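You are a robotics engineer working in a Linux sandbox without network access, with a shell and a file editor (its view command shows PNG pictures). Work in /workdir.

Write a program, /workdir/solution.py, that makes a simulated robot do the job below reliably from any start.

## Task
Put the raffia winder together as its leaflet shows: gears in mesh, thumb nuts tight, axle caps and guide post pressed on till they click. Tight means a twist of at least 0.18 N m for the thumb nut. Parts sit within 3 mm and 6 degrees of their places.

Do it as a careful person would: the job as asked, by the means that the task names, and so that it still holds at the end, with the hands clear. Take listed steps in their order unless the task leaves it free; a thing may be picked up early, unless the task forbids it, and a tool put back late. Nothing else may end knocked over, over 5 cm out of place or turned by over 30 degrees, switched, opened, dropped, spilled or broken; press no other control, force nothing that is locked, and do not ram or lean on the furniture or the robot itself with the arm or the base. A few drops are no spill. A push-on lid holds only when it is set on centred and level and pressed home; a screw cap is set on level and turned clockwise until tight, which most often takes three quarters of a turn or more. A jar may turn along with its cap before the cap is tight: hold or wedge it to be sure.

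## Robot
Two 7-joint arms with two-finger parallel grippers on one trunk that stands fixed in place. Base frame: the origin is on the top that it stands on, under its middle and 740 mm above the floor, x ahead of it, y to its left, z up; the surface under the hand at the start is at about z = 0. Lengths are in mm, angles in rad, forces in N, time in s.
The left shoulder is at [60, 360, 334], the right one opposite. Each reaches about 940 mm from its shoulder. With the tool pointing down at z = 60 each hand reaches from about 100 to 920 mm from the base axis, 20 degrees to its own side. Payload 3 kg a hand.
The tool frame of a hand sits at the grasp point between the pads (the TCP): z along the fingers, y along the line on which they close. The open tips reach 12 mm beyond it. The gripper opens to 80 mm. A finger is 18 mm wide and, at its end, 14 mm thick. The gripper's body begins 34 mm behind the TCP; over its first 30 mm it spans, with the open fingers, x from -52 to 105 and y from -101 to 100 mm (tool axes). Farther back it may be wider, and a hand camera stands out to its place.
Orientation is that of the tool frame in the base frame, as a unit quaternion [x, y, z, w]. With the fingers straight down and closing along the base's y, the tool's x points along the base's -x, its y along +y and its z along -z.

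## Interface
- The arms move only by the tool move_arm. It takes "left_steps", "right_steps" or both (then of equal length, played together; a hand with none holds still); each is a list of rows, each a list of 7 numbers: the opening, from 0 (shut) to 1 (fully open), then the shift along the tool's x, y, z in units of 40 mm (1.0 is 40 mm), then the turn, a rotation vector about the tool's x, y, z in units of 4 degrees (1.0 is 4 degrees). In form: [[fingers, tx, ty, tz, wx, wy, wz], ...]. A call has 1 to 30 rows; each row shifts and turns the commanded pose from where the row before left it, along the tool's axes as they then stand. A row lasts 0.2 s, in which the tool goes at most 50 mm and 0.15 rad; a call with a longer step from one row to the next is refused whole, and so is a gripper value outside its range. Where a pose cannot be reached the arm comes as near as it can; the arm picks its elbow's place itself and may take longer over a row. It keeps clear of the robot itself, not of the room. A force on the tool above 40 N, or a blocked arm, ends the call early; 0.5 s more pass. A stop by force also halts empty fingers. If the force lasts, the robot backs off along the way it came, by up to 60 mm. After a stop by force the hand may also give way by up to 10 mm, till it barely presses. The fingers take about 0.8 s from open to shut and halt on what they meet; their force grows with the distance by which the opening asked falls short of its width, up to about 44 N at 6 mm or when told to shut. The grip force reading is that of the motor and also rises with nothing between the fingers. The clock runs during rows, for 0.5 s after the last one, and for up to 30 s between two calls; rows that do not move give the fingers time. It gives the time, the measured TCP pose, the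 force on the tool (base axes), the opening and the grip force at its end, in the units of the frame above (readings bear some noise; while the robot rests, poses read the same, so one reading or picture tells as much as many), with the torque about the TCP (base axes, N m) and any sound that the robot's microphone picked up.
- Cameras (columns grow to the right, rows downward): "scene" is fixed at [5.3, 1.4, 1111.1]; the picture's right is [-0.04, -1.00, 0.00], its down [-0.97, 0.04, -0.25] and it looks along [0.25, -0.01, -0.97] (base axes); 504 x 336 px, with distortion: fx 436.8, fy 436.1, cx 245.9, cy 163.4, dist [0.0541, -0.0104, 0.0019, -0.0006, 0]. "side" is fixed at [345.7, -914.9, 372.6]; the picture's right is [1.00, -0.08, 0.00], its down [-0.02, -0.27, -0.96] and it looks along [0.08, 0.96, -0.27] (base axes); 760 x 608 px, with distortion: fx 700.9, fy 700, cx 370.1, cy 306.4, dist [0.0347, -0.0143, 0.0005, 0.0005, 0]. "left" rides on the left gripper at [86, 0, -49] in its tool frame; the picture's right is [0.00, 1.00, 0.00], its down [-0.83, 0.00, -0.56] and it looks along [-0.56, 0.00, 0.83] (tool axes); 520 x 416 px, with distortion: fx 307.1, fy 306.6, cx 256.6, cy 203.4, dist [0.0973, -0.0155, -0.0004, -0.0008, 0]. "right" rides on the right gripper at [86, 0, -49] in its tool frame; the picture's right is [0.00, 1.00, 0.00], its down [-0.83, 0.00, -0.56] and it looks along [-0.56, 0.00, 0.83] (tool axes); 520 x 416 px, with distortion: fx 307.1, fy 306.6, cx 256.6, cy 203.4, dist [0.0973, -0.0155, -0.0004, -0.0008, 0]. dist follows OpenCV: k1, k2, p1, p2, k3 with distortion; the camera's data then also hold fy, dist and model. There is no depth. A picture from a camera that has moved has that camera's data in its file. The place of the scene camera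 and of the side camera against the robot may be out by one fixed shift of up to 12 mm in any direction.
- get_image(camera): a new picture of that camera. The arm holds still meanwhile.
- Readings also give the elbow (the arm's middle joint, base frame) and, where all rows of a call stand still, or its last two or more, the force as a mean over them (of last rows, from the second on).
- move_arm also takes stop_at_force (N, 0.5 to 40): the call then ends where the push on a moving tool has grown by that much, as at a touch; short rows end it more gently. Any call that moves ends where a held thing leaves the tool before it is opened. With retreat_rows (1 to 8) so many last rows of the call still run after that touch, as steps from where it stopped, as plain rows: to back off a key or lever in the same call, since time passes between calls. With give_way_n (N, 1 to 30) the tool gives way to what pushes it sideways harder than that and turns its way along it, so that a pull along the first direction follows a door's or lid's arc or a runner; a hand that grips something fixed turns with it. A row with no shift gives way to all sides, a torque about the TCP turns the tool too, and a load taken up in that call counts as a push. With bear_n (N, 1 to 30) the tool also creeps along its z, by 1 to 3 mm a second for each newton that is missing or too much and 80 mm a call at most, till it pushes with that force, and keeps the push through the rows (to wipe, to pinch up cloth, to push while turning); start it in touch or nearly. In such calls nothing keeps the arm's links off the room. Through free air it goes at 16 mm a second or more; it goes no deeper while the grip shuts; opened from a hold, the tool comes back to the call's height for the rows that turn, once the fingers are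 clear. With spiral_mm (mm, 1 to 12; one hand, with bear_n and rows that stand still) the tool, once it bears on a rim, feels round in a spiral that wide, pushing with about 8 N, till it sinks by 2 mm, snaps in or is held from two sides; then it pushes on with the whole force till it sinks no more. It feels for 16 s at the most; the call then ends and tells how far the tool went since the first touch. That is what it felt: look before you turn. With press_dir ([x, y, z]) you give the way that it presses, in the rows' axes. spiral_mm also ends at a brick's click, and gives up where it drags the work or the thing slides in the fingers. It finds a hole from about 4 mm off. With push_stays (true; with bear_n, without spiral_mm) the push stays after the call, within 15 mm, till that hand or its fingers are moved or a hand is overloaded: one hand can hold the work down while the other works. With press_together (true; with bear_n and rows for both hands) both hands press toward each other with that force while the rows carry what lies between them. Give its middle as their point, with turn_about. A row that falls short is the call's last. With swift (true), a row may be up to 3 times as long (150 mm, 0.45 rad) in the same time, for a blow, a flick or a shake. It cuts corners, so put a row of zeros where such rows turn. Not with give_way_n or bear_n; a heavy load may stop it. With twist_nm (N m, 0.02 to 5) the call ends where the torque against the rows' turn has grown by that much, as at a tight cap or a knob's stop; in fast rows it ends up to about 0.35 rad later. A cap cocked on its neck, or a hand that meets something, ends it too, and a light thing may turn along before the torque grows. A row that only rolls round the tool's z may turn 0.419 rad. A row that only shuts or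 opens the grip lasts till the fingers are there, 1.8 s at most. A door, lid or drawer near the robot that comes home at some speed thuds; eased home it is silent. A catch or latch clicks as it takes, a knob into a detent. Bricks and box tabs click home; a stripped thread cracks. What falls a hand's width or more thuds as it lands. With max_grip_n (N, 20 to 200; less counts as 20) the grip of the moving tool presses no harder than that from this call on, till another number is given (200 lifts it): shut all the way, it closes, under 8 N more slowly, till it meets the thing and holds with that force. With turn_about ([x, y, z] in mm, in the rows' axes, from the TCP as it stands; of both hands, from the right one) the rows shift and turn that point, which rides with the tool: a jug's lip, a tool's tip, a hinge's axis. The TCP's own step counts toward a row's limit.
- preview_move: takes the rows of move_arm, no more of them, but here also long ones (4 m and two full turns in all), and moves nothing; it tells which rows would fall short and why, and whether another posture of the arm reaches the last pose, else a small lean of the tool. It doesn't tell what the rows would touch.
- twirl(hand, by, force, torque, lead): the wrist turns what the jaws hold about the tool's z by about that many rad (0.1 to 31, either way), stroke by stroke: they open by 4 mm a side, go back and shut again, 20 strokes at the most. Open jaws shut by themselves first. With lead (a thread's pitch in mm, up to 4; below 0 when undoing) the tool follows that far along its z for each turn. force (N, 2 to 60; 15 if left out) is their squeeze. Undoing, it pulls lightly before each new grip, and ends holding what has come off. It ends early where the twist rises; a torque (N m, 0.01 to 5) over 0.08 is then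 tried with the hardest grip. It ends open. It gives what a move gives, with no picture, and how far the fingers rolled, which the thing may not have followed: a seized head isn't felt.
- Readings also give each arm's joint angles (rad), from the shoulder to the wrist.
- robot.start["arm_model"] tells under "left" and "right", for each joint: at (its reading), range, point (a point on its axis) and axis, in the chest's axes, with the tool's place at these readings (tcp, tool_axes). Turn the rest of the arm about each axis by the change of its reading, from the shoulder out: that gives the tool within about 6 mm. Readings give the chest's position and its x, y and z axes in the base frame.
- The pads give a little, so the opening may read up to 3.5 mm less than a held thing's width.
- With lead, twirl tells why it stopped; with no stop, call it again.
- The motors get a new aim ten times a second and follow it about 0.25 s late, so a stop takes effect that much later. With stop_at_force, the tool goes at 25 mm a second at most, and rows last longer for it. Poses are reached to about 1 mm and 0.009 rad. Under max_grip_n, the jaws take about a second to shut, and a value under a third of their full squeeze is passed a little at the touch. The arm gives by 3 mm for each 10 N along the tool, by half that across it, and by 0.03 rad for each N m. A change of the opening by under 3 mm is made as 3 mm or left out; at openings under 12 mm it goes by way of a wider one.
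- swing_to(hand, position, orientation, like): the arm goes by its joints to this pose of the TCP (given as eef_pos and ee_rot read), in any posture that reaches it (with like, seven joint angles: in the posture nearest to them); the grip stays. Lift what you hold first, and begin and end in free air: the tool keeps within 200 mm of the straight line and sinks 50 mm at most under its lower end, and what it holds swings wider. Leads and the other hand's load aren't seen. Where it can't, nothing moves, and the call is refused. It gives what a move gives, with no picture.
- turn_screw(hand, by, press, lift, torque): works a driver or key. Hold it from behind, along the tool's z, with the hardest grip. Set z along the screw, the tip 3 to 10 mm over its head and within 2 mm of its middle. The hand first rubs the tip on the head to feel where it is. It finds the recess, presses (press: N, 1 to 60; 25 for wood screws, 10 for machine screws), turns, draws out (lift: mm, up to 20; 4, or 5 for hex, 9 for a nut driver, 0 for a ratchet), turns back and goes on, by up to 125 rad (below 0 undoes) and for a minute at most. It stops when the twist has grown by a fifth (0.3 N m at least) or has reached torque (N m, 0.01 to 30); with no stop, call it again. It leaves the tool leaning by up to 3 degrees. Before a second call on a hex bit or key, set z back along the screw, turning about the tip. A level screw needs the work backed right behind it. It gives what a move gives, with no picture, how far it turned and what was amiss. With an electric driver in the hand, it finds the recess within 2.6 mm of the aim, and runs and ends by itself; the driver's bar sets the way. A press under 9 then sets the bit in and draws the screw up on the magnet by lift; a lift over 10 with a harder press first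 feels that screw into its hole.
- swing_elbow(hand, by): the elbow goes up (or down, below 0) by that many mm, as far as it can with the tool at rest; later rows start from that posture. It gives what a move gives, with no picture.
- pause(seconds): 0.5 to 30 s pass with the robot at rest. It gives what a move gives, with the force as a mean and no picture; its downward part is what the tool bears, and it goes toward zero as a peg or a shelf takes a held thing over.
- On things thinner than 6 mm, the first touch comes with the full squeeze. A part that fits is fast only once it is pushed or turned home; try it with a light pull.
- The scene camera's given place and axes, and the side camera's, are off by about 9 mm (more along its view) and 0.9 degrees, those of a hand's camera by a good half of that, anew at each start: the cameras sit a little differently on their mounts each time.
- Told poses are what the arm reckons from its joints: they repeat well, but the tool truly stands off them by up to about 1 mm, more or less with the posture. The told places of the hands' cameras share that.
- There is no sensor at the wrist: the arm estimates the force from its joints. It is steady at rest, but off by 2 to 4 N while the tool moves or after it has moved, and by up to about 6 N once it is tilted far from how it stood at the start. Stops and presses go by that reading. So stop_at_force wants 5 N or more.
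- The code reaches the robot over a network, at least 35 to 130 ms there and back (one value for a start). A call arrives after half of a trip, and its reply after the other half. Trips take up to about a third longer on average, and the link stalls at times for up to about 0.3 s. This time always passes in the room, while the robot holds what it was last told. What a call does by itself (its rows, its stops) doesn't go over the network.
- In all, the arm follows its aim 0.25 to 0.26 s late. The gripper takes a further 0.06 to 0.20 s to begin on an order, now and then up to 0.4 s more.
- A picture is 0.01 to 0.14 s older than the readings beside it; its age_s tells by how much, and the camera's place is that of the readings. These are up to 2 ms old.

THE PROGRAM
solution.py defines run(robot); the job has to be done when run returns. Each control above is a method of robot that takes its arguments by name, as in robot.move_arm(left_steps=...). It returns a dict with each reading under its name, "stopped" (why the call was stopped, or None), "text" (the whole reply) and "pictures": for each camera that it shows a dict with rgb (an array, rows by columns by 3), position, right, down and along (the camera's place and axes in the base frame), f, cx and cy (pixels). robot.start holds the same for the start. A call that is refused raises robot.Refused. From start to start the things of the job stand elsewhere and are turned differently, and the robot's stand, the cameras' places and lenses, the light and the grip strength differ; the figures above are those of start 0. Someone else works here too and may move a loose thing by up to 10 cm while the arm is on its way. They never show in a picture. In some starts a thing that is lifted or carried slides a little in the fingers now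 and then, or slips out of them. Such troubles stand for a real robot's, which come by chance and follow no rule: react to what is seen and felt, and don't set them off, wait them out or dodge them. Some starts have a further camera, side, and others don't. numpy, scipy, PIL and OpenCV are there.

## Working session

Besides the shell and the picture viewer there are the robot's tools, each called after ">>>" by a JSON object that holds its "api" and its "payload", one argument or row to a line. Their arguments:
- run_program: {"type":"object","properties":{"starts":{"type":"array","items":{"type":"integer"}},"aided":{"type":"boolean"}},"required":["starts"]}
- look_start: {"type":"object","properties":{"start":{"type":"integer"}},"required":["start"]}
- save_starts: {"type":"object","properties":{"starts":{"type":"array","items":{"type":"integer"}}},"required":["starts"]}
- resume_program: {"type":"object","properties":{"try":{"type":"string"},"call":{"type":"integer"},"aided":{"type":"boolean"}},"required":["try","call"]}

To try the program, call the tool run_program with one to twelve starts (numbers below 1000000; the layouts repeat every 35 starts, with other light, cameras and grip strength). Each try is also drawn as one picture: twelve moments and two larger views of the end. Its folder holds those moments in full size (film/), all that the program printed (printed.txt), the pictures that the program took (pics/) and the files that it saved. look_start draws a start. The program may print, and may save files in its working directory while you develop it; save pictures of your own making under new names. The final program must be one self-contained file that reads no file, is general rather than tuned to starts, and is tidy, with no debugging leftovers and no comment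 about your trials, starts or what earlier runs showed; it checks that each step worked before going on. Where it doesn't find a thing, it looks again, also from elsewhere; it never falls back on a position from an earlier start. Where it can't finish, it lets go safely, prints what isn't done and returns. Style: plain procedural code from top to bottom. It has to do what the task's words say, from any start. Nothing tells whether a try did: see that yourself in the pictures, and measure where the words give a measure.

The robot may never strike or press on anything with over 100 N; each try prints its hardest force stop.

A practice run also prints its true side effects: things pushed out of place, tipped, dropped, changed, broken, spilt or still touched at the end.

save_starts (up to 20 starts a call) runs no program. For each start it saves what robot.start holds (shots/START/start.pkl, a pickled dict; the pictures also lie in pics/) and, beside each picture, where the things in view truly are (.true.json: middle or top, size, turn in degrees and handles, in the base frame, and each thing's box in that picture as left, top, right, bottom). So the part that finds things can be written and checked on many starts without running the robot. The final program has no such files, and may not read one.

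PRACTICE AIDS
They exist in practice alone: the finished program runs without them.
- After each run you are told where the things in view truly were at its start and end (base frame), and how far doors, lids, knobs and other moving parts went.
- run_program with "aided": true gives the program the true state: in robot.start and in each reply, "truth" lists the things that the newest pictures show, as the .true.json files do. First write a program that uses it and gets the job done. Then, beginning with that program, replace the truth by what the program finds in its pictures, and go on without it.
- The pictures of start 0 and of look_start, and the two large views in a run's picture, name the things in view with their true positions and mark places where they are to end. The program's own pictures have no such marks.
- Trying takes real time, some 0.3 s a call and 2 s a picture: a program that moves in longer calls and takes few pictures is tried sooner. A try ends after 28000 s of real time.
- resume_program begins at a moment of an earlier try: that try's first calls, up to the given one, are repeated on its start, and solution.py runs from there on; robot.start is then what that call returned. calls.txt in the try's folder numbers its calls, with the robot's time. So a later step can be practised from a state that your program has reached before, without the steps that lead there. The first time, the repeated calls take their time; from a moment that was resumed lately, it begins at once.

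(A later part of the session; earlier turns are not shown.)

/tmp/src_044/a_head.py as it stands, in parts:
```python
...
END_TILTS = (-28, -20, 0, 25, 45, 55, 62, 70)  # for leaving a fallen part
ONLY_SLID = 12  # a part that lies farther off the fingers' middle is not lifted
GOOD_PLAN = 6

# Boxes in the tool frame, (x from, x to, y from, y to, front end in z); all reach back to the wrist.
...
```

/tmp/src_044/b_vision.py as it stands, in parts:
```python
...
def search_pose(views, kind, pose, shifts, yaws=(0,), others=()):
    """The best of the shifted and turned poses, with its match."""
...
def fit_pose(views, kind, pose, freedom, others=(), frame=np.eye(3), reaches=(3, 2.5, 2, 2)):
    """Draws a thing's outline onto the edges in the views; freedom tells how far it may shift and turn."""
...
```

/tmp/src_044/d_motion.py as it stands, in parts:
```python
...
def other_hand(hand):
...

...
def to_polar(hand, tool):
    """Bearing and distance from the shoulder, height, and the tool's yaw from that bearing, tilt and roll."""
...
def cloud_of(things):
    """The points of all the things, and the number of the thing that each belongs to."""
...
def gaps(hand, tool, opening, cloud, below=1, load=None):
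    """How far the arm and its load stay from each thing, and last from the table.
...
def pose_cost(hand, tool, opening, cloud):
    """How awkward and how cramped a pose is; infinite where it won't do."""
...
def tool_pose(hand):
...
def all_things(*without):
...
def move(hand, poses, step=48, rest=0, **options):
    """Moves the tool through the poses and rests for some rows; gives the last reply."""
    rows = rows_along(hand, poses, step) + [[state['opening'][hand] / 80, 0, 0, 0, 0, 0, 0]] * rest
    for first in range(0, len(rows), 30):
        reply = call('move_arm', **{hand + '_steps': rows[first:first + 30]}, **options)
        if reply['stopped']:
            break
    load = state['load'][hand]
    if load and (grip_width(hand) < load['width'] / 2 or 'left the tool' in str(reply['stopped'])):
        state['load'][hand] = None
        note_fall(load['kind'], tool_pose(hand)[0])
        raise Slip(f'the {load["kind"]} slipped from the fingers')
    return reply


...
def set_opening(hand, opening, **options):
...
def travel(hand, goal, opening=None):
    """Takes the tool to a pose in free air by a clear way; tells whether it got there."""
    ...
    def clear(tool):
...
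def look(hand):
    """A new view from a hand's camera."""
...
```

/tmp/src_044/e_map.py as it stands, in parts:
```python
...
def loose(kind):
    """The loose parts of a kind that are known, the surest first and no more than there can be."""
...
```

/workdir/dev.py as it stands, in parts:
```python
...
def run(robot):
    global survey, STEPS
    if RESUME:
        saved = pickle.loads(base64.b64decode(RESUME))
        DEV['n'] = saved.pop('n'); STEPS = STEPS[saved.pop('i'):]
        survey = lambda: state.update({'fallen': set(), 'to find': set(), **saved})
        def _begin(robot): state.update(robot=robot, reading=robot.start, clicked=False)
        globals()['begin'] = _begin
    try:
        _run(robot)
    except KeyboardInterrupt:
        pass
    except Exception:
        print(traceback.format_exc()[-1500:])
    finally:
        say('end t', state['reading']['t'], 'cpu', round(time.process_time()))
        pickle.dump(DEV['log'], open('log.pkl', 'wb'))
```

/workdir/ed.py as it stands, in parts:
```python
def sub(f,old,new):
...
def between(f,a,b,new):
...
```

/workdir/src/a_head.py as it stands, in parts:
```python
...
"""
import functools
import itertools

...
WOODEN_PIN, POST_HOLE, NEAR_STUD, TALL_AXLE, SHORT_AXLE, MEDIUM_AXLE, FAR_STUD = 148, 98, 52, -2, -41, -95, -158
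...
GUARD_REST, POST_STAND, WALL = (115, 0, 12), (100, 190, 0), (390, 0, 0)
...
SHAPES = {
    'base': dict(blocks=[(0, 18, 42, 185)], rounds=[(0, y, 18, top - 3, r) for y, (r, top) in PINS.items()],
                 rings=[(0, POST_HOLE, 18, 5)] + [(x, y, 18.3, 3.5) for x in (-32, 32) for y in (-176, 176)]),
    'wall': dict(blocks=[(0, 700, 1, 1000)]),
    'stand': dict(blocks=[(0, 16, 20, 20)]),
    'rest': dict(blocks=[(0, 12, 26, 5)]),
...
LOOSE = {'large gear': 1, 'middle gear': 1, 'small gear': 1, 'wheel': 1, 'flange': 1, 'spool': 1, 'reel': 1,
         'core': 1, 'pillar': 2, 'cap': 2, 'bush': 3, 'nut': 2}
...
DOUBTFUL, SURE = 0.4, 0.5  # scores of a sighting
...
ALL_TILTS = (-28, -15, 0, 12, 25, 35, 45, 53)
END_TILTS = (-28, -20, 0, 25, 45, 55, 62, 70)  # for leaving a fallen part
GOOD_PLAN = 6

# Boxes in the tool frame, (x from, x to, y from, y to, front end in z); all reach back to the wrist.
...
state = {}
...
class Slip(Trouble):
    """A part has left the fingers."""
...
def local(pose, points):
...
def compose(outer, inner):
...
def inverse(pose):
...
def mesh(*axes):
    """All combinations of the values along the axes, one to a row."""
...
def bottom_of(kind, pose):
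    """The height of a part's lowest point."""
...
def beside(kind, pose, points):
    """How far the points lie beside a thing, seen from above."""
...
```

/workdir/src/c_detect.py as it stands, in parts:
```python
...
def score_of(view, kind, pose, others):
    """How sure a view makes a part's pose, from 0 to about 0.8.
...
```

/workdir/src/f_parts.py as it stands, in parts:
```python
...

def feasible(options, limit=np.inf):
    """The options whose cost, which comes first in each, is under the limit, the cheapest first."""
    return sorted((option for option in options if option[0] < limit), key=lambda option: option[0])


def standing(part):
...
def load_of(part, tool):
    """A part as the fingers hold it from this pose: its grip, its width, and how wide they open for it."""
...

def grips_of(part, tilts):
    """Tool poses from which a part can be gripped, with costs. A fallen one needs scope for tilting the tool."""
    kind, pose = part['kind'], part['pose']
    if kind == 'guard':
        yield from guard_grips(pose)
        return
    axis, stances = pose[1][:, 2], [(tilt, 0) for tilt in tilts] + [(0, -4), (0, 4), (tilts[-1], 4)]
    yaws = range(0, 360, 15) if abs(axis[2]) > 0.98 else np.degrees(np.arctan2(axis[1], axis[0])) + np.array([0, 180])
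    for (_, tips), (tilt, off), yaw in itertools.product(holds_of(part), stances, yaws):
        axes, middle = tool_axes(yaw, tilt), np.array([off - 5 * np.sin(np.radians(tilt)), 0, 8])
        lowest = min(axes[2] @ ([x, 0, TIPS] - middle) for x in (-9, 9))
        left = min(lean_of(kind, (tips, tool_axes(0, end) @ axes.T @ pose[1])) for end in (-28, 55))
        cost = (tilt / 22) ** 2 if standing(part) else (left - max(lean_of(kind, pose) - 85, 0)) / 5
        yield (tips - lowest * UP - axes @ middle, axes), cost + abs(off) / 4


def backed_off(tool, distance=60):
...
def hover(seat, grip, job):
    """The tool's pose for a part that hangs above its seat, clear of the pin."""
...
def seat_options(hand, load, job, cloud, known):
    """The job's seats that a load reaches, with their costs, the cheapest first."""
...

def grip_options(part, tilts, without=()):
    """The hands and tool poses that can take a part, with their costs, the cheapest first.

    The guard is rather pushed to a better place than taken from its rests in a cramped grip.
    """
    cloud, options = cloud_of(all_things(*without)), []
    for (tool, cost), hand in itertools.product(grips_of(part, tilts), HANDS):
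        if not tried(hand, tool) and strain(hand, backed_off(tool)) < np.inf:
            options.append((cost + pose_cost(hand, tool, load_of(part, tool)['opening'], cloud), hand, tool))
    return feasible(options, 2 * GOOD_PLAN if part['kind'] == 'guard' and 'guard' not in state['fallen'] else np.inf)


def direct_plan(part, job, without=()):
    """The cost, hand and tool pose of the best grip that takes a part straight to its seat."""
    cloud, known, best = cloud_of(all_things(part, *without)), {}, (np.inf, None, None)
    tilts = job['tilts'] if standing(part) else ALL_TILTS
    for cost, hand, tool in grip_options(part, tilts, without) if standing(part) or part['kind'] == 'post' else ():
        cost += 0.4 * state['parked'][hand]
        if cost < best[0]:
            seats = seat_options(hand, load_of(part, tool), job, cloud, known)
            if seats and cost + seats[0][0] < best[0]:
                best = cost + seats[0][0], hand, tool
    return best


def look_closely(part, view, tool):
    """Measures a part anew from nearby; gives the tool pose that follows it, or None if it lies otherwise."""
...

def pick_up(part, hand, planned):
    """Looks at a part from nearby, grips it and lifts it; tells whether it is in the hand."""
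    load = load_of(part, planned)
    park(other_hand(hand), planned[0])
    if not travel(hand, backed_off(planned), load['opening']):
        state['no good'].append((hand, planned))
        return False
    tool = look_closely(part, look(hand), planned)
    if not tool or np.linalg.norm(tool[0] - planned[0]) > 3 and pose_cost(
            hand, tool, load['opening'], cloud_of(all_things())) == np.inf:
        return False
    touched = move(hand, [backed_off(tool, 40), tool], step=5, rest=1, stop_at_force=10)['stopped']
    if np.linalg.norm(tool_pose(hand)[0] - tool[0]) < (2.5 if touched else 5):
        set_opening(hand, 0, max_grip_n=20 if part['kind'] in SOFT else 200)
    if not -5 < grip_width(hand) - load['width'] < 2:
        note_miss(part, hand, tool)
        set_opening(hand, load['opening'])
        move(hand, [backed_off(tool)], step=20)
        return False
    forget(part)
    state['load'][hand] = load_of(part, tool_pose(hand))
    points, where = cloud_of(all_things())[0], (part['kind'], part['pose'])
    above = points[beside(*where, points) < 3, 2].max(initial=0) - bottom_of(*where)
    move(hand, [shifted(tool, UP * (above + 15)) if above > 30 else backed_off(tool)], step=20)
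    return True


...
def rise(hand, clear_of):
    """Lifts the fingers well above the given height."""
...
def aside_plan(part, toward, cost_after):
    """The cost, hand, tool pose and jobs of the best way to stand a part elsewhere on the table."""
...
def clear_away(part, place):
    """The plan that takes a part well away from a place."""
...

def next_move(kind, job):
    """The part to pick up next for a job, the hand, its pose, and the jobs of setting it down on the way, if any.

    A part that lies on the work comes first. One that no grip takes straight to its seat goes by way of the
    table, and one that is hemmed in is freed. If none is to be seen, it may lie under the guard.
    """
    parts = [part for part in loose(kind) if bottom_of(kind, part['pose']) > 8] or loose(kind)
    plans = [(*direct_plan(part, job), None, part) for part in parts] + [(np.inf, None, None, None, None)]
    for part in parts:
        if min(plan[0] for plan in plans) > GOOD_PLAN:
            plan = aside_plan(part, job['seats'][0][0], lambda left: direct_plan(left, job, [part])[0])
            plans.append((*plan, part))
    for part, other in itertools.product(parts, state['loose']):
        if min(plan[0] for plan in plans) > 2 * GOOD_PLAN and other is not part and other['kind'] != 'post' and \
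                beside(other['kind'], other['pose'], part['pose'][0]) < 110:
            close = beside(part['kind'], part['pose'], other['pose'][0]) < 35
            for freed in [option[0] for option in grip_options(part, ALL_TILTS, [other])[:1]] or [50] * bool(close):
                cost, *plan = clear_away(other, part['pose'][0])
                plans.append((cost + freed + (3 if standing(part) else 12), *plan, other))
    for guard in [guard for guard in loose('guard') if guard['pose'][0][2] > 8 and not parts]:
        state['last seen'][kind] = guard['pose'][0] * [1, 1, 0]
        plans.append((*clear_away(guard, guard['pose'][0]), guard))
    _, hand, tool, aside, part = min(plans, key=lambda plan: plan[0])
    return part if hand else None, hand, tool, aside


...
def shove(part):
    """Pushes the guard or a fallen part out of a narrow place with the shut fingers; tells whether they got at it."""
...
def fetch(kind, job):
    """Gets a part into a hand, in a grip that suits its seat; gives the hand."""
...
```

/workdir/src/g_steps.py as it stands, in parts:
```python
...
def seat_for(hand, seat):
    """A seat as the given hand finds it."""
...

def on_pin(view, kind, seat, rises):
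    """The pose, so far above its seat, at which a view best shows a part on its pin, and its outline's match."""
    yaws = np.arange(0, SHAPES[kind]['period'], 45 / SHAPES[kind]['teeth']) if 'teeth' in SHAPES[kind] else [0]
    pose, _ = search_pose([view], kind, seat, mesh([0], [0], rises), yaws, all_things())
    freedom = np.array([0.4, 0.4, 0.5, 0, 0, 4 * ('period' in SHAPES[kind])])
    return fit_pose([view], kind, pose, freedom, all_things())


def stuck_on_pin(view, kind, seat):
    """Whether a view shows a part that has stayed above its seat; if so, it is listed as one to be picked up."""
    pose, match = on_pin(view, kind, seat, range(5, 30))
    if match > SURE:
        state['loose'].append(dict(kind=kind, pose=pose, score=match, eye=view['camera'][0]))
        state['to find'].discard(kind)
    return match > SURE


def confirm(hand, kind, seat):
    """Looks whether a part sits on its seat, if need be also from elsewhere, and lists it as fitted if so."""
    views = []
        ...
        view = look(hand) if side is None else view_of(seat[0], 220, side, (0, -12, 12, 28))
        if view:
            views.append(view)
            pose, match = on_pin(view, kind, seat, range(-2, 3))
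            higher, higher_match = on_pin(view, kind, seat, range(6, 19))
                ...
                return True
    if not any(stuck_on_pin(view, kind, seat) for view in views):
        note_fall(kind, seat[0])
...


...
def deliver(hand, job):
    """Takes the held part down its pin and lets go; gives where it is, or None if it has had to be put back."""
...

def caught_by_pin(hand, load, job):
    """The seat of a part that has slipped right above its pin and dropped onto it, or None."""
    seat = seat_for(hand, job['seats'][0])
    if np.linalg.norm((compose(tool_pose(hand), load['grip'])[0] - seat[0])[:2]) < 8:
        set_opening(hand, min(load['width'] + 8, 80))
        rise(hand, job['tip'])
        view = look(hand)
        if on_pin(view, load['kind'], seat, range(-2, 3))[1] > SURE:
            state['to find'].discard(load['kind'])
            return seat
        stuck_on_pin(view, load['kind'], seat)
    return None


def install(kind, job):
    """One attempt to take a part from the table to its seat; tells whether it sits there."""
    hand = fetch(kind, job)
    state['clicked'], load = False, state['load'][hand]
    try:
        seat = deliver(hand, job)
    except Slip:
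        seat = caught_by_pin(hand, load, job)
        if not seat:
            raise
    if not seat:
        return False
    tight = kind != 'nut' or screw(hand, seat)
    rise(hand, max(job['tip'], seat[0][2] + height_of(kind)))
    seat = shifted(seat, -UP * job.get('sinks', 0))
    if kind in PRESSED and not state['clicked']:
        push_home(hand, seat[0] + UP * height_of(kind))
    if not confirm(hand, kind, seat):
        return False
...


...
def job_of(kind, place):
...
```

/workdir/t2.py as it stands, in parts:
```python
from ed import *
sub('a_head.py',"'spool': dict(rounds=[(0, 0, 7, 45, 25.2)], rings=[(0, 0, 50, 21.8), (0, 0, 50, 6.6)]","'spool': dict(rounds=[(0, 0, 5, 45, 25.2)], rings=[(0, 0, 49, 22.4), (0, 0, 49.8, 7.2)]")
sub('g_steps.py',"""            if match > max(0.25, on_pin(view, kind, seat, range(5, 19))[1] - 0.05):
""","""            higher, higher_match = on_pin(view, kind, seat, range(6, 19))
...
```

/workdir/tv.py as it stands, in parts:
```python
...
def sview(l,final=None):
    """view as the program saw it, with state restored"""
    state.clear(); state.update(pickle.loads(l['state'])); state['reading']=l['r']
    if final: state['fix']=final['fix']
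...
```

```bash
cd /workdir; export OMP_NUM_THREADS=1 OPENBLAS_NUM_THREADS=1 PYTHONPATH=.:$PYTHONPATH; cat > /tmp/e2.py <<'E'
from ed import *
between('g_steps.py','def on_pin(','def confirm(','''def on_pin(view, kind, seat, rises):
    """The pose, so far above its seat, at which a view best shows a part on its pin, and its outline's match."""
    period = SHAPES[kind].get('period', 0)
    yaws = np.arange(0, period, 45 / SHAPES[kind].get('teeth', 6)) if period and kind in LOOSE else [0]
    pose, _ = search_pose([view], kind, seat, mesh([0], [0], rises), yaws, all_things())
    return fit_pose([view], kind, pose, np.array([0.4, 0.4, 0.5, 0, 0, 4 * bool(period)]), all_things())


def stuck_on_pin(view, kind, seat):
    """Whether a view shows a part that has stayed above its seat; if so, it is listed as one to be picked up."""
    pose, _ = on_pin(view, kind, seat, range(5, 30))
    stuck = score_of(view, kind, pose, all_things()) > DOUBTFUL
    if stuck:
        state['loose'].append(dict(kind=kind, pose=pose, score=1, eye=view['camera'][0]))
        state['to find'].discard(kind)
    return stuck


''')
between('g_steps.py','def caught_by_pin(',"    tight = kind != 'nut'",'''def caught_by_pin(hand, load, job):
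    """The seat of a part that has been lost near its pin and has dropped down it, or None."""
    kind, seat, opening = load['kind'], seat_for(hand, job['seats'][0]), min(load['width'] + 8, 80)
    away = np.linalg.norm((compose(tool_pose(hand), load['grip'])[0] - seat[0])[:2])
    if away < 8:
        set_opening(hand, opening)
        rise(hand, job['tip'])
    elif away > 120 or not any(travel(hand, hover(option, load['grip'], job), opening)
                               for _, option in seat_options(hand, load, job, cloud_of(all_things()), {})[:5]):
        return None
    view = look(hand)
    (low, match), (high, high_match) = (on_pin(view, kind, seat, rises) for rises in (range(-2, 3), range(6, 19)))
    if score_of(view, kind, low, all_things()) > DOUBTFUL - 0.1 and is_down(seat, match, high, high_match):
        state['to find'].discard(kind)
        return seat
    stuck_on_pin(view, kind, seat)
    return None


def install(kind, job):
    """One attempt to take a part from the table to its seat; tells whether it sits there."""
    hand = fetch(kind, job)
    state['clicked'], load, seat = False, state['load'][hand], None
    try:
        seat = deliver(hand, job)
    except Slip as slip:
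        print(f'Looking for it again: {slip}.')
    if kind in state['to find']:
        seat = caught_by_pin(hand, load, job)
    if not seat:
        return False
''')
# one helper for "it sits down there"
sub('g_steps.py','''    (low, match), (high, high_match) = (on_pin(view, kind, seat, rises) for rises in (range(-2, 3), range(6, 19)))
    if score_of(view, kind, low, all_things()) > DOUBTFUL - 0.1 and is_down(seat, match, high, high_match):
''','''    pose = on_seat(view, kind, seat)
    if pose and score_of(view, kind, pose, all_things()) > DOUBTFUL - 0.1:
''')
sub('g_steps.py','def stuck_on_pin(','''def on_seat(view, kind, seat):
    """The pose of a part that a view shows on its seat rather than higher up its pin, or None."""
    pose, match = on_pin(view, kind, seat, range(-2, 3))
    higher, higher_match = on_pin(view, kind, seat, range(6, 19))
    return pose if match > 0.25 and (match > higher_match - 0.1 or higher[0][2] < seat[0][2] + 4) else None


def stuck_on_pin(''')
between('g_steps.py',"""        if view:
            views.append(view)
            pose, match = on_pin""","    if not any(stuck_on_pin",'''        views += [view] * bool(view)
        pose = view and on_seat(view, kind, seat)
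        if pose:
            state['fitted'].append(dict(kind=kind, pose=pose))
            return True
''')
E
python /tmp/e2.py; grep -n "\['score'\]" src/*.py | head -30;  awk 'length>120{print FILENAME": "FNR}' src/*.py; sed -n '/^def on_pin/,/^def yaw_on_base/p' src/g_steps.py
```

```text
src/c_detect.py:153:    return thing['score'] + radius_of(thing['kind']) / 60 - np.linalg.norm(thing['eye'] - thing['pose'][0]) / 1500
src/c_detect.py:175:            thing['pose'], thing['score'] = examine(view, kind, thing['pose'], others)
src/c_detect.py:176:            found += [thing] * bool(thing['score'] > DOUBTFUL)
src/e_map.py:8:    parts = sorted((part for part in state['loose'] if part['kind'] == kind), key=lambda part: -part['score'])
src/e_map.py:38:            still_there = part['score'] > SURE and np.linalg.norm(pose[0] - part['pose'][0]) < 2
src/e_map.py:41:            elif nearer or score > part['score']:
src/e_map.py:42:                part.update(pose=pose, score=max(score, part['score'] * still_there), eye=eye)
src/e_map.py:51:                      if part['score'] > SURE + 0.1 or any(part is other for other in loose(part['kind']))]
src/e_map.py:82:        return [part for kind in kinds for part in loose(kind) if part['score'] < SURE]
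src/f_parts.py:153:    if part['misses'] >= 3 and part['kind'] in LOOSE and part['score'] < SURE + 0.1:
src/f_parts.py:381:        if not searched and not any(part['score'] > SURE for part in loose(kind)):
def on_pin(view, kind, seat, rises):
    """The pose, so far above its seat, at which a view best shows a part on its pin, and its outline's match."""
    period = SHAPES[kind].get('period', 0)
    yaws = np.arange(0, period, 45 / SHAPES[kind].get('teeth', 6)) if period and kind in LOOSE else [0]
    pose, _ = search_pose([view], kind, seat, mesh([0], [0], rises), yaws, all_things())
    return fit_pose([view], kind, pose, np.array([0.4, 0.4, 0.5, 0, 0, 4 * bool(period)]), all_things())


def on_seat(view, kind, seat):
    """The pose of a part that a view shows on its seat rather than higher up its pin, or None."""
    pose, match = on_pin(view, kind, seat, range(-2, 3))
    higher, higher_match = on_pin(view, kind, seat, range(6, 19))
    return pose if match > 0.25 and (match > higher_match - 0.1 or higher[0][2] < seat[0][2] + 4) else None


def stuck_on_pin(view, kind, seat):
    """Whether a view shows a part that has stayed above its seat; if so, it is listed as one to be picked up."""
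    pose, _ = on_pin(view, kind, seat, range(5, 30))
    stuck = score_of(view, kind, pose, all_things()) > DOUBTFUL
    if stuck:
        state['loose'].append(dict(kind=kind, pose=pose, score=1, eye=view['camera'][0]))
        state['to find'].discard(kind)
    return stuck


def confirm(hand, kind, seat):
    """Looks whether a part sits on its seat, if need be also from elsewhere, and lists it as fitted if so."""
    views = []
    for side in (None, 0, -80):
        view = look(hand) if side is None else view_of(seat[0], 220, side, (0, -12, 12, 28))
        views += [view] * bool(view)
        pose = view and on_seat(view, kind, seat)
        if pose:
            state['fitted'].append(dict(kind=kind, pose=pose))
            return True
    if not any(stuck_on_pin(view, kind, seat) for view in views):
        note_fall(kind, seat[0])
    return False


def put_back(hand):
    """Leaves whatever a hand holds on the nearest free place of the table."""
    load = state['load'][hand]
    if load:
        part = dict(kind=load['kind'], pose=compose(tool_pose(hand), load['grip']))
        set_down(hand, best_spots(part, hand, load, part['pose'][0], lambda left: 0)[1])


def deliver(hand, job):
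    """Takes the held part down its pin and lets go; gives where it is, or None if it has had to be put back."""
    for _ in range(2):
        seat = bring_over(hand, job)
        if seat and lower(hand, seat, job):
            if state['load'][hand]['kind'] in PRESSED:
                press(hand)
            return upright(seat[0], yaw_of(let_go(hand)['pose'][1]))
    put_back(hand)
    return None


def caught_by_pin(hand, load, job):
    """The seat of a part that has been lost near its pin and has dropped down it, or None."""
    kind, seat, opening = load['kind'], seat_for(hand, job['seats'][0]), min(load['width'] + 8, 80)
    away = np.linalg.norm((compose(tool_pose(hand), load['grip'])[0] - seat[0])[:2])
    if away < 8:
        set_opening(hand, opening)
        rise(hand, job['tip'])
    elif away > 120 or not any(travel(hand, hover(option, load['grip'], job), opening)
                               for _, option in seat_options(hand, load, job, cloud_of(all_things()), {})[:5]):
        return None
    view = look(hand)
    pose = on_seat(view, kind, seat)
    if pose and score_of(view, kind, pose, all_things()) > DOUBTFUL - 0.1:
        state['to find'].discard(kind)
        return seat
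    stuck_on_pin(view, kind, seat)
    return None


def install(kind, job):
    """One attempt to take a part from the table to its seat; tells whether it sits there."""
    hand = fetch(kind, job)
    state['clicked'], load, seat = False, state['load'][hand], None
    try:
        seat = deliver(hand, job)
    except Slip as slip:
        print(f'Looking for it again: {slip}.')
    if kind in state['to find']:
        seat = caught_by_pin(hand, load, job)
    if not seat:
        return False
    tight = kind != 'nut' or screw(hand, seat)
    rise(hand, max(job['tip'], seat[0][2] + height_of(kind)))
    seat = shifted(seat, -UP * job.get('sinks', 0))
    if kind in PRESSED and not state['clicked']:
        push_home(hand, seat[0] + UP * height_of(kind))
    if not confirm(hand, kind, seat):
        return False
    if not tight or kind in PRESSED and not state['clicked']:
        raise Trouble(f'the {kind} does not ' + ('click' if tight else 'get tight'))
    return True


def fit(kind, job):
    """Fits a part, beginning anew if it jams or is lost on the way."""
    for _ in range(8):
        try:
            if install(kind, job):
                return
        except Slip as slip:
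            print(f'Looking for it again: {slip}.')
    raise Trouble(f'the {kind} does not get to its seat')


def yaw_on_base(kind):
```

```bash
cd /workdir; export OMP_NUM_THREADS=1 OPENBLAS_NUM_THREADS=1 PYTHONPATH=.:$PYTHONPATH; cat > /tmp/e3.py <<'E'
from ed import *
sub('a_head.py','import functools\n','import contextlib\nimport functools\n')
sub('d_motion.py','''        raise Slip(f'the {load["kind"]} slipped from the fingers')''','''        print(f'The {load["kind"]} has slipped from the fingers.')
        raise Slip(f'the {load["kind"]} has fallen')''')
sub('g_steps.py','''    try:
        seat = deliver(hand, job)
    except Slip as slip:
        print(f'Looking for it again: {slip}.')
    if kind in state['to find']:''','''    with contextlib.suppress(Slip):
        seat = deliver(hand, job)
    if not seat and kind in state['to find']:''')
sub('g_steps.py','''        try:
            if install(kind, job):
                return
        except Slip as slip:
            print(f'Looking for it again: {slip}.')
''','''        with contextlib.suppress(Slip):
            if install(kind, job):
                return
''')
E
python /tmp/e3.py; sed -i "s/state.update({'fallen': set(), 'to find': set(), \*\*saved})/state.update({'fallen': set(), 'to find': set(), 'elusive': set(), **saved})/" dev.py; sed -i "s/state.clear(); state.update(pickle.loads(l\['state'\]))/state.clear(); state['elusive']=set(); state.update(pickle.loads(l['state']))/" tv.py
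cat > /tmp/p5.py <<'E'
from tv import *
import glob
seen={}
for f in sorted(glob.glob('runs/0[2-4]*/state_8.pkl')):
    s=int(f.split('start')[1].split('/')[0])%35; seen[s]=f
class Stop(Exception): pass
def park(*a): pass
def travel(hand,goal,opening=None):
    G=inverse(state['kit']['right']);print('   push',hand,local(state['kit']['right'],goal[0]),to_polar(hand,goal)[3:]);raise Stop
for s in (0,2,3,6,7,11,12,14,15,18,22,28,32):
    f=seen[s]
    state.clear();state.update({'fallen':set(),'to find':set(),'elusive':set(),**pickle.load(open(f,'rb'))})
    K=state['kit']['right'];L=local(K,[t for t in state['fixed'] if t['kind']=='leaflet'][0]['pose'][0])
    g=loose('guard')[0];job=job_of('guard',TALL_AXLE);t=time.time()
    part,hand,tool,aside=next_move('guard',job)
    print(s,L.round(),[round(o[0],1) for o in grip_options(g,ALL_TILTS)[:1]],part and part['kind'],hand,bool(aside),round(time.time()-t,1),flush=True)
    if not part or s==32:
        try: print(shove(g))
        except Stop: print('   ',round(time.time()-t,1))
E
time python /tmp/p5.py
```

```text
0 [171.  13.   0.] [np.float64(11.5)] guard right False 13.8
2 [178.  -0.   0.] [np.float64(5.7)] guard right False 15.9
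3 [167.  14.   0.] [] nut right True 15.1
6 [164. -10.   0.] [] None None False 5.5Traceback (most recent call last):
  File "/tmp/p5.py", line 18, in <module>
    try: print(shove(g))
               ~~~~~^^^
  File "<string>", line 1655, in shove
  File "<string>", line 1112, in park
  File "<string>", line 1028, in tool_pose
KeyError: 'reading'

real	0m51.858s
user	0m49.287s
sys	0m0.350s
```

```bash
cd /workdir; export OMP_NUM_THREADS=1 OPENBLAS_NUM_THREADS=1 PYTHONPATH=.:$PYTHONPATH; cat > /tmp/p5.py <<'E'
from tv import *
import glob,tv
seen={}
for f in sorted(glob.glob('runs/0[2-4]*/state_8.pkl')):
    s=int(f.split('start')[1].split('/')[0])%35; seen[s]=f
class Stop(Exception): pass
tv.park=lambda *a:None
def travel(hand,goal,opening=None):
    print('   push',hand,local(state['kit']['right'],goal[0]),to_polar(hand,goal)[3:]);raise Stop
tv.travel=travel
for s in (0,2,3,6,7,8,11,12,14,15,18,20,22,25,28,32):
    f=seen[s]
    state.clear();state.update({'fallen':set(),'to find':set(),'elusive':set(),**pickle.load(open(f,'rb'))})
    K=state['kit']['right'];L=local(K,[t for t in state['fixed'] if t['kind']=='leaflet'][0]['pose'][0])
    g=loose('guard')[0];job=job_of('guard',TALL_AXLE);t=time.time()
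    state['fallen'].add('guard');o=grip_options(g,ALL_TILTS)[:1];state['fallen'].clear()
    print(s,L.round(),[(round(float(c),1),local(g['pose'],t_[0]).round().tolist(),round(float(gaps(h,t_,load_of(g,t_)['opening'],cloud_of(all_things())).min()),1)) for c,h,t_ in o],flush=True)
    if L[0]<173:
        t=time.time()
        try: print(shove(g))
        except Stop: print('   ',round(time.time()-t,1))
E
time python /tmp/p5.py
```

```text
0 [171.  13.   0.] [(11.5, [-8.0, -42.0, 10.0], 5.1)]
   push left [150.   -0.   81.6] [31.79  0.    0.  ]
    0.6
2 [178.  -0.   0.] [(5.7, [-8.0, -42.0, 7.0], 4.5)]
3 [167.  14.   0.] [(57.2, [-8.0, -35.0, 8.0], 0.9)]
   push right [152.77  20.    82.49] [-16.79  -7.     0.  ]
    0.8
6 [164. -10.   0.] []
   push left [144.77  20.    82.49] [30.38 -7.    0.  ]
    0.8
7 [177.  11.   0.] [(7.2, [-8.0, -42.0, 7.0], 3.2)]
8 [169. -29.   0.] [(7.0, [0.0, 0.0, 13.0], 6.0)]
   push left [216.29 444.29  73.6 ] [24.46  0.    0.  ]
    0.8
11 [175.  24.   0.] [(7.8, [-4.0, -42.0, 8.0], 4.8)]
12 [174. -17.   0.] [(9.6, [-0.0, 35.0, 8.0], 2.6)]
14 [167.  65.   0.] []
   push left [152.77  20.    82.49] [29.8 -7.   0. ]
    0.9
15 [166. -66.   0.] []
   push right [144.77  20.    82.49] [-27.56  -7.     0.  ]
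    1.2
18 [158.  12.   0.] []
   push right [144.77  20.    82.49] [-36.27  -7.     0.  ]
    0.9
20 [171.  -1.   0.] [(11.9, [-8.0, -42.0, 10.0], 4.8)]
   push right [150.   -0.   81.6] [-34.15   0.     0.  ]
    0.4
22 [174.  77.   0.] [(7.9, [-8.0, -42.0, 7.0], 2.9)]
25 [170.   7.   0.] [(11.9, [-8.0, -42.0, 10.0], 4.7)]
   push right [150.   -0.   81.6] [-25.39   0.     0.  ]
    0.5
28 [174. -14.   0.] [(7.1, [0.0, 0.0, 13.0], 6.0)]
32 [158.  27.   0.] []
   push right [144.77  20.    82.49] [-36.19  -7.     0.  ]
    0.7
real	0m38.083s
user	0m34.662s
sys	0m0.077s
```

```bash
cd /workdir; for d in runs/0[2-4]*; do [ -f $d/dev.txt ] && awk -v d=$d '/===== /{step=$3" "$4} /pick guard/ && step !~ /^8 /{print d, "step", step, $0}' $d/dev.txt | cut -c1-170; done; grep -n -B12 -A12 "pick guard" runs/036_start43/dev.txt | cut -c1-170 | head -60
```

```text
runs/026_start23 step 2 bush [108] pick guard [449.3 -35.7  12.3] l580 y-41 t0 ro0 score 1 True w 43.6 err [-0.7 -0.7 -0.2] tilt 0 yawerr 0.0
runs/026_start8 step 1 bush [101] pick guard [500.3 -35.6  12.6] l614 y-45 t0 ro4 score 1 True w 43.5 err [ 0.3 -0.6  0.1] tilt 0 yawerr 0.1
runs/027_start0 step 2 bush [177] pick guard [487.   68.2  12. ] l544 y-52 t0 ro4 score 1 False w 55.6 
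runs/027_start0 step 2 bush [183] pick guard [486.4  68.6  11.9] l539 y-51 t0 ro0 score 1 True w 43.5 
runs/028_start23 step 2 bush [99] pick guard [449.5 -35.8  12.3] l580 y-41 t0 ro0 score 1 True w 43.6 err [-0.5 -0.8 -0.2] tilt 0 yawerr 0.0
runs/028_start28 step 1 bush [206] pick guard [500.1  65.3  12.1] l548 y-52 t0 ro4 score 1 True w 43.6 err [ 0.1  0.3 -0.4] tilt 0 yawerr 0.2
runs/028_start8 step 2 bush [113] pick guard [487.2 -35.6  12.3] l610 y-44 t0 ro4 score 1 False w 55.5 err [-12.8  -0.6  -0.2] tilt 0 yawerr 0.0
runs/028_start8 step 2 bush [119] pick guard [486.7 -33.6  12.5] l609 y-44 t0 ro0 score 1 True w 43.5 err [-0.3 -0.6 -0. ] tilt 0 yawerr 0.2
runs/031_start28 step 2 bush [475] pick guard [500.3  65.3  12.1] l548 y-52 t0 ro4 score 1 True w 43.6 err [ 0.3  0.3 -0.4] tilt 0 yawerr 0.2
runs/031_start31 step 2 bush [109] pick guard [501.1 -33.5  12.4] l614 y-45 t0 ro0 score 1 True w 43.7 err [ 1.1  1.5 -0.1] tilt 0 yawerr 0.2
runs/034_start8 step 2 bush [112] pick guard [486.8 -35.9  12.2] l610 y-44 t0 ro4 score 1 False w 55.8 err [-13.2  -0.9  -0.3] tilt 0 yawerr 0.1
runs/034_start8 step 2 bush [118] pick guard [485.9 -33.8  12.2] l609 y-44 t0 ro0 score 1 True w 43.5 err [-0.1 -0.8 -0.3] tilt 0 yawerr -0.5
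runs/034_start8 step 2 bush [138] pick guard [400.8 166.   16.1] l482 y-21 t-6 ro-2 score 1 False LEAN 8 w 55.8 err [-11.1  -7.6   1.5] tilt 172 yawerr -0.1
runs/034_start8 step 2 bush [145] pick guard [391.  160.   17.3] l478 y-20 t-6 ro-1 score 1 False LEAN 7 w 55.8 err [-11.   -7.7   1.8] tilt 172 yawerr -0.4
runs/036_start43 step 2 bush [109] pick guard [486.8 -35.4  12.2] l610 y-44 t0 ro4 score 1 False w 55.5 err [-13.2  -0.4  -0.3] tilt 0 yawerr 0.1
runs/036_start43 step 2 bush [115] pick guard [487.1 -34.1  12.4] l608 y-44 t-0 ro-0 score 1 True w 43.7 err [ 0.1 -0.1 -0.1] tilt 0 yawerr 0.4
runs/037_start58 step 2 bush [97] pick guard [450.8 -35.5  11.8] l581 y-41 t0 ro0 score 1 True w 43.8 err [ 0.8 -0.5 -0.7] tilt 0 yawerr -0.0
runs/037_start63 step 2 bush [416] pick guard [499.9  65.2  11.8] l548 y-52 t-0 ro4 score 1 True w 43.7 err [-0.1  0.2 -0.7] tilt 0 yawerr -0.0
runs/038_start0 step 2 guard [132] pick guard [486.7  64.   12.5] r572 y48 t0 ro-4 score 1 False w 55.6 err [-13.3  -1.    0. ] tilt 0 yawerr -0.2
runs/038_start0 step 2 guard [138] pick guard [486.6  64.3  12.2] r570 y48 t-0 ro-0 score 1 True w 43.5 err [ 0.6 -1.7 -0.3] tilt 0 yawerr -0.1
runs/038_start11 step 2 guard [95] pick guard [500.3 -84.3  12. ] r492 y62 t-0 ro-4 score 1 True w 43.7 err [ 0.3  0.7 -0.5] tilt 0 yawerr 0.2
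runs/038_start14 step 2 guard [98] pick guard [486.9  64.5  12.1] r573 y48 t-0 ro-4 score 1 False w 55.8 err [-13.1  -0.5  -0.4] tilt 0 yawerr 0.0
runs/038_start14 step 2 guard [104] pick guard [486.6  67.7  12.2] r575 y47 t0 ro-4 score 1 True w 43.8 err [-0.4 -0.3 -0.3] tilt 0 yawerr 0.2
runs/038_start17 step 2 guard [112] pick guard [499.8 -34.8  12.6] r535 y55 t0 ro0 score 1 True w 43.6 err [-0.2  0.2  0.1] tilt 0 yawerr -0.0
runs/038_start2 step 2 guard [99] pick guard [500.1 -34.8  12.3] r516 y57 t0 ro0 score 1 True w 43.5 err [ 0.1  0.2 -0.2] tilt 0 yawerr -0.1
runs/038_start21 step 2 guard [117] pick guard [449.8 -84.5  12. ] r448 y59 t0 ro0 score 1 True w 43.6 err [-0.2  0.5 -0.5] tilt 0 yawerr 0.0
runs/038_start4 step 2 guard [99] pick guard [500.  -34.7  12.1] r516 y57 t0 ro0 score 1 True w 43.4 err [-0.   0.3 -0.4] tilt 0 yawerr -0.1
runs/038_start5 step 2 guard [95] pick guard [499.5 -35.2  12.1] r516 y57 t0 ro0 score 1 True w 43.4 err [-0.5 -0.2 -0.4] tilt 0 yawerr 0.0
runs/038_start8 step 2 guard [107] pick guard [487.  -34.4  12.6] r512 y56 t0 ro-4 score 1 False w 55.5 err [-13.    0.6   0.1] tilt 0 yawerr 0.0
runs/038_start8 step 2 guard [113] pick guard [486.7 -32.9  12.7] r509 y56 t0 ro-0 score 1 True w 43.5 err [0.7 0.1 0.2] tilt 0 yawerr 0.3
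runs/038_start9 step 2 guard [106] pick guard [498.9 -34.9  12.2] r516 y57 t0 ro0 score 1 True w 43.6 err [-1.1  0.1 -0.3] tilt 0 yawerr -0.2
15-[78] pick bush [ 219.  -204.4    0.1] r224 y16 t25 ro0 score 0.85 True w 17.4 err [-0.   0.6 -0.3] tilt 0
16-[81] grip 0.67 moved [ 0.2 -0.   0.1] [ 0. -0.  0.] err [ 0.3  0.3 -0.8] tilt 0
17-[82]   move_ r [ 262.1 -178.5   17. ] F [-0.2 -0.9 -0.6] Mz 0.06 w 17.4 | row 8 (right hand): the force on the tool changed by as much as was asked; the comma | 
18-[84] set down True [ 261.9 -178.8   61.5] r271 y-12 t25 ro0
19-[93] pick bush [ 260.2 -180.6   -0.1] l576 y10 t12 ro0 score 1 True w 17.4 err [ 0.2 -0.6 -0.4] tilt 0
20-[96] grip 0.65 moved [ 0.5  0.  -0.2] [ 0.  -0.1 -0. ] err [ 0.5 -1.3 -0.1] tilt 0
21-[96] over l545 y-67 t12 ro0 seat [385.4 -77.1  18.2] shift [ 0.4 -1.2  0.2]
22-[99] lowered True 18.4 off [-0.5  0.1]
23-[102] on pin [-0.1  0.1  0.1] yaw -90.0 match 0.74 err [ 0.2 -1.  -0.1] tilt 0
24-[102] on pin [-0.4  0.   8.9] yaw -90.0 match 0.38 err [-0.  -1.   8.7] tilt 0
25-[102] confirm True seat yaw -90.0
26-[102] ===== 2 bush t 194.2
27:[109] pick guard [486.8 -35.4  12.2] l610 y-44 t0 ro4 score 1 False w 55.5 err [-13.2  -0.4  -0.3] tilt 0 yawerr 0.1
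28:[115] pick guard [487.1 -34.1  12.4] l608 y-44 t-0 ro-0 score 1 True w 43.7 err [ 0.1 -0.1 -0.1] tilt 0 yawerr 0.4
29-[119] grip 0.65 moved [ 1.8  0.3 -0.4] [ 0.  -0.1  0.2] err [-0.8 -1.3  0.6] tilt 0 yawerr 0.6
30-[120]   move_ l [516.9 360.9  12.2] F [-1.1 -0.3 -1.3] Mz -0.07 w 43.7 | row 8 (left hand): the force on the tool changed by as much as was asked; the comman | 
31-[122] set down True [516.6 360.8  57.7] l457 y30 t0 ro-0
32-[128] pick bush [491.4 107.   -0.1] l504 y-15 t0 ro0 score 0.81 True w 17.1 err [ 0.4 -1.  -0.5] tilt 0
33-[131] grip 0.69 moved [ 0.5  0.  -0.3] [ 0.  -0.1 -0. ] err [ 0.5 -0.9  0.1] tilt 0
34-[131] over l592 y-3 t0 ro0 seat [ 384.9 -130.6   18.2] shift [ 0.  -0.7  0.2]
35-[136] lowered True 40.5 off [0.2 0.7]
36-[139] on pin [ 0.3 -0.3 -0.4] yaw -14.9 match 0.74 err [ 0.2 -0.9 -0.5] tilt 0
37-[139] on pin [ 0.5 -0.4  9. ] yaw -14.9 match 0.45 err [ 0.4 -1.   8.8] tilt 0
38-[139] confirm True seat yaw -14.9
39-[139] ===== 3 small gear t 272.4
40-[145] ELBOW left [-0.1 -0.   0.9  2.9  0.1  0.2  0. ] [108.0, 297.1, 650.8]
--
83-[231]   move_ l [202.6  17.6  26.9] F [-2.3 -0.9  0. ] Mz -0.01 w 17.1 | row 9 (left hand): the force on the tool changed by as much as was asked; the comman | 
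84-[233] set down True [201.9  17.8  71.9] l370 y8 t35 ro-0
85-[239] pick pillar [202.4  19.4   0.1] l368 y7 t0 ro0 score 1 True w 17.1 err [ 0.4 -0.6  0.1] tilt 0
86-[242] grip 0.8 moved [ 0.8 -0.  -0.3] [-0.  -0.1 -0. ] err [-0.5 -0.1  0.3] tilt 0
87-[242] over l643 y-1 t-0 ro0 seat [ 384.8 -193.6   18.2] shift [-0.1 -0.7  0.2]
88-[245]   move_ l [ 386.  -195.3   75.8] F [-1.5 -0.5 -0.6] Mz 0.03 w 17.1 | row 5 (left hand): the force on the tool changed by as much as was asked; the comman | 
89-[246]   move_ l [ 385.2 -194.6   41.7] F [-2.3 -1.1  0.1] Mz -0.07 w 17.1 | row 2 (left hand): it sank and bears again, or is held from two sides; the commanded | the 
90-[246] lowered True 18.4 off [-0.4  0.2]
91-[249] on pin [ 0.1 -0.2  0.6] yaw -0.1 match 0.82 err [-0.1 -0.8  0.7] tilt 0
92-[249] on pin [ 0.2 -0.2  6. ] yaw -0.1 match 0.36 err [-0.1 -0.8  6.1] tilt 0
93-[249] confirm True seat yaw -0.1
94-[249] ===== 8 guard t 467.8
95:[255] pick guard [479.2 340.1  -0.1] l402 y34 t0 ro0 score 1 True w 43.1 err [-0.8 -0.9 -0.6] tilt 0 yawerr 0.2
96-[258] grip 0.69 moved [-0.3 -0.  -0.2] [-0.  -0.  -0.1] err [-0.2 -0.3  0.6] tilt 0 yawerr 0.0
97-[258] over l536 y-37 t-0 ro0 seat [384.7 -88.6  46. ] shift [-0.3 -0.7  0. ]
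98-[262] lowered True 47.0 off [0.5 0. ]
99-[265] on pin [ 0.6 -0.2  1.9] yaw -0.1 match 0.88 err [0.3 0.2 1.4] tilt 0 yawerr -0.1
100-[265] on pin [0.7 0.1 3.3] yaw -0.0 match 0.84 err [0.3 0.4 2.8] tilt 0 yawerr -0.0
101-[265] confirm True seat yaw -0.0
102-[265] ===== 9 nut t 503.1
103-[271] pick nut [229.1 -98.9  -0.4] l489 y25 t0 ro0 score 0.79 True w 24.8 err [ 0.1  0.1 -0.6] tilt 0
104-[274] grip 0.62 moved [-0.3 -0.  -0. ] [-0.  -0.1  0. ] err [ 0.3 -1.1 -1.2] tilt 1
105-[274] over l642 y-15 t-0 ro-0 seat [ 384.7 -194.    58. ] shift [-0.1 -1.1  0. ]
106-[277] lowered True 57.6 off [-0.2 -0.1]
107-[289]   move_ l [ 384.5 -194.7   67.4] F [-0.5 -1.7 -1.1] Mz -0.01 w 24.8 | row 3 (left hand): the torque grew by the amount asked; the commanded pose is now th | 
```

```bash
cd /workdir; export OMP_NUM_THREADS=1 OPENBLAS_NUM_THREADS=1 PYTHONPATH=.:$PYTHONPATH; cat > /tmp/e4.py <<'E'
from ed import *
old=open('/tmp/src_044/f_parts.py').read()
def piece(a,b): i=old.index(a); return old[i:old.index(b,i)]
sub('a_head.py',"GOOD_PLAN = 6\n","ONLY_SLID = 12  # a part that lies farther off the fingers' middle is not lifted\nGOOD_PLAN, POOR_PLAN = 6, 27  # costs\n")
between('f_parts.py','def feasible(','def grips_of(',piece('def feasible(','def grips_of('))
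between('f_parts.py','def grip_options(','def direct_plan(',piece('def grip_options(','def direct_plan('))
between('f_parts.py','def pick_up(',"    points, where = cloud_of",'''def pick_up(part, hand, planned):
    """Looks at a part from nearby, grips it and lifts it; tells whether it is in the hand.

    A part that the fingers have to shift far is only slid to where the next grip can be a firm one.
    """
    load = load_of(part, planned)
    park(other_hand(hand), planned[0])
    if not travel(hand, backed_off(planned), load['opening']):
        state['no good'].append((hand, planned))
        return False
    tool = look_closely(part, look(hand), planned)
    if not tool or np.linalg.norm(tool[0] - planned[0]) > 3 and pose_cost(
            hand, tool, load['opening'], cloud_of(all_things())) == np.inf:
        return False
'''+piece("    touched = move(hand, [backed_off(tool, 40)","    points, where = cloud_of"))
between('f_parts.py','def next_move(','    for guard in [guard','''def next_move(kind, job):
    """The part to pick up next for a job, the hand, its pose, and the jobs of setting it down on the way, if any.

    A part that lies on the work comes first. One that no grip takes straight to its seat goes by way of the
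    table, and one that is hemmed in is freed. If none is to be seen, it may lie under the guard.
    The guard is rather pushed along its rests than taken from them by a poor plan.
    """
    parts = [part for part in loose(kind) if bottom_of(kind, part['pose']) > 8] or loose(kind)
    plans = [(*direct_plan(part, job), None, part) for part in parts]
    plans.append((POOR_PLAN if kind == 'guard' and kind not in state['fallen'] else np.inf, None, None, None, None))
    for part in parts:
        if min(plan[0] for plan in plans) > GOOD_PLAN:
            plan = aside_plan(part, job['seats'][0][0], lambda left: direct_plan(left, job, [part])[0])
            plans.append((*plan, part))
    for part, other in itertools.product(parts, state['loose']):
        if min(plan[0] for plan in plans) > 2 * GOOD_PLAN and other is not part and other['kind'] != 'post' and \\
                beside(other['kind'], other['pose'], part['pose'][0]) < 110:
            grips = [option[0] for option in grip_options(part, ALL_TILTS, [other])]
            grips += [2 * GOOD_PLAN] * bool(beside(kind, part['pose'], other['pose'][0]) < 35)
            if grips:
                cost, *plan = clear_away(other, part['pose'][0])
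                plans.append((cost + min(grips) + (3 if standing(part) else 12), *plan, other))
''')
E
python /tmp/e4.py; awk 'length>120{print FILENAME": "FNR}' src/*.py; cat > /tmp/p6.py <<'E'
from tv import *
import glob,tv
seen={}
for f in sorted(glob.glob('runs/0[2-4]*/state_8.pkl')):
    s=int(f.split('start')[1].split('/')[0])%35; seen[s]=f
ca=tv.clear_away
def f(*a):
    r=ca(*a);print('   clear',a[0]['kind'],r[0]);return r
tv.clear_away=f
for s in (3,14,15,18,32):
    state.clear();state.update({'fallen':set(),'to find':set(),'elusive':set(),**pickle.load(open(seen[s],'rb'))})
    job=job_of('guard',TALL_AXLE);t=time.time()
    part,hand,tool,aside=next_move('guard',job)
    print(s,part and part['kind'],hand,bool(aside),round(time.time()-t,1),flush=True)
E
python /tmp/p6.py
```

```text
   clear nut 4.035523979313135
3 guard right False 25.4
14 guard right True 13.0
15 guard right False 13.7
18 None None False 8.1
   clear cap 3.4196494697776774
32 cap left True 11.8
```

```bash
cd /workdir; export OMP_NUM_THREADS=1 OPENBLAS_NUM_THREADS=1 PYTHONPATH=.:$PYTHONPATH; cat > /tmp/e5.py <<'E'
from ed import *
sub('a_head.py',"GOOD_PLAN, POOR_PLAN = 6, 27","GOOD_PLAN, POOR_PLAN = 6, 20")
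sub('f_parts.py',"""    plans = [(*direct_plan(part, job), None, part) for part in parts]
    plans.append((POOR_PLAN if kind == 'guard' and kind not in state['fallen'] else np.inf, None, None, None, None))
""","""    on_rests = any(np.linalg.norm(local(state['kit']['right'], part['pose'][0]) - GUARD_REST) < 6 for part in parts)
    plans = [(*direct_plan(part, job), None, part) for part in parts]
    plans.append((POOR_PLAN if kind == 'guard' and on_rests else np.inf, None, None, None, None))
""")
sub('f_parts.py',"grips += [2 * GOOD_PLAN] * bool(","grips += [1.5 * GOOD_PLAN] * bool(")
E
python /tmp/e5.py; awk 'length>120{print FILENAME": "FNR}' src/*.py; python /tmp/p6.py; python -m pyflakes <(cat src/*.py) 2>&1 | head; python mk.py 9
```

```text
   clear nut 4.035523979313135
3 guard right False 22.2
14 guard right True 13.2
15 guard right False 13.7
18 None None False 8.2
   clear cap 3.4196494697776774
32 cap left True 12.6
python3.13: No module named pyflakes
```

```bash
cd /workdir; python mk.py; python -c "import ast;ast.parse(open('solution.py').read())"; cat nm.py
```

```text
import sys,glob,re,collections
for d in sorted(sum((glob.glob(f'runs/{a}_start*') for a in sys.argv[1:]),[])):
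    ev=[];step=''
    for l in open(d+'/dev.txt'):
        m=re.match(r'\[(\d+)\] +(.*)',l); 
        if not m: continue
        n,t=m.groups()
        if t.startswith('====='): step=' '.join(t.split()[2:-2]); continue
        e=None
        if t.startswith('pick') and ' False' in t: e='pickF'
        elif t.startswith('lowered False'): e='lowF'
        elif t.startswith('confirm False'): e='confF'
        elif 'NONE' in t: e='overNONE'
        elif t.startswith('search') and step: e='search'
        elif t.startswith('shove'): e='shove'
        elif t.startswith('set down False'): e='downF'
        elif 'left the tool' in t: e='slip'
        elif t.startswith('caught True') or t.startswith('stuck True'): e=t.split()[0]
        elif 'leant' in t or 'blocked' in t or 'touch' in t.split('|')[-1] and 'first touch' not in t: e='LEAN'
        elif t.startswith('grip') and float(t.split()[1])<0.3: e='grip'+t.split()[1]
        elif t.startswith('PREVIEW'): e='prev'
        if e: ev.append((step,e,n))
    out=[];
    for s,g in __import__('itertools').groupby(ev,key=lambda x:x[0]):
        g=list(g); c=collections.Counter(x[1] for x in g); out.append(f'{s or "survey"}@{g[0][2]}:'+','.join(k+(f'x{v}' if v>1 else '') for k,v in c.items()))
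    print(d[5:],' | '.join(out))
```

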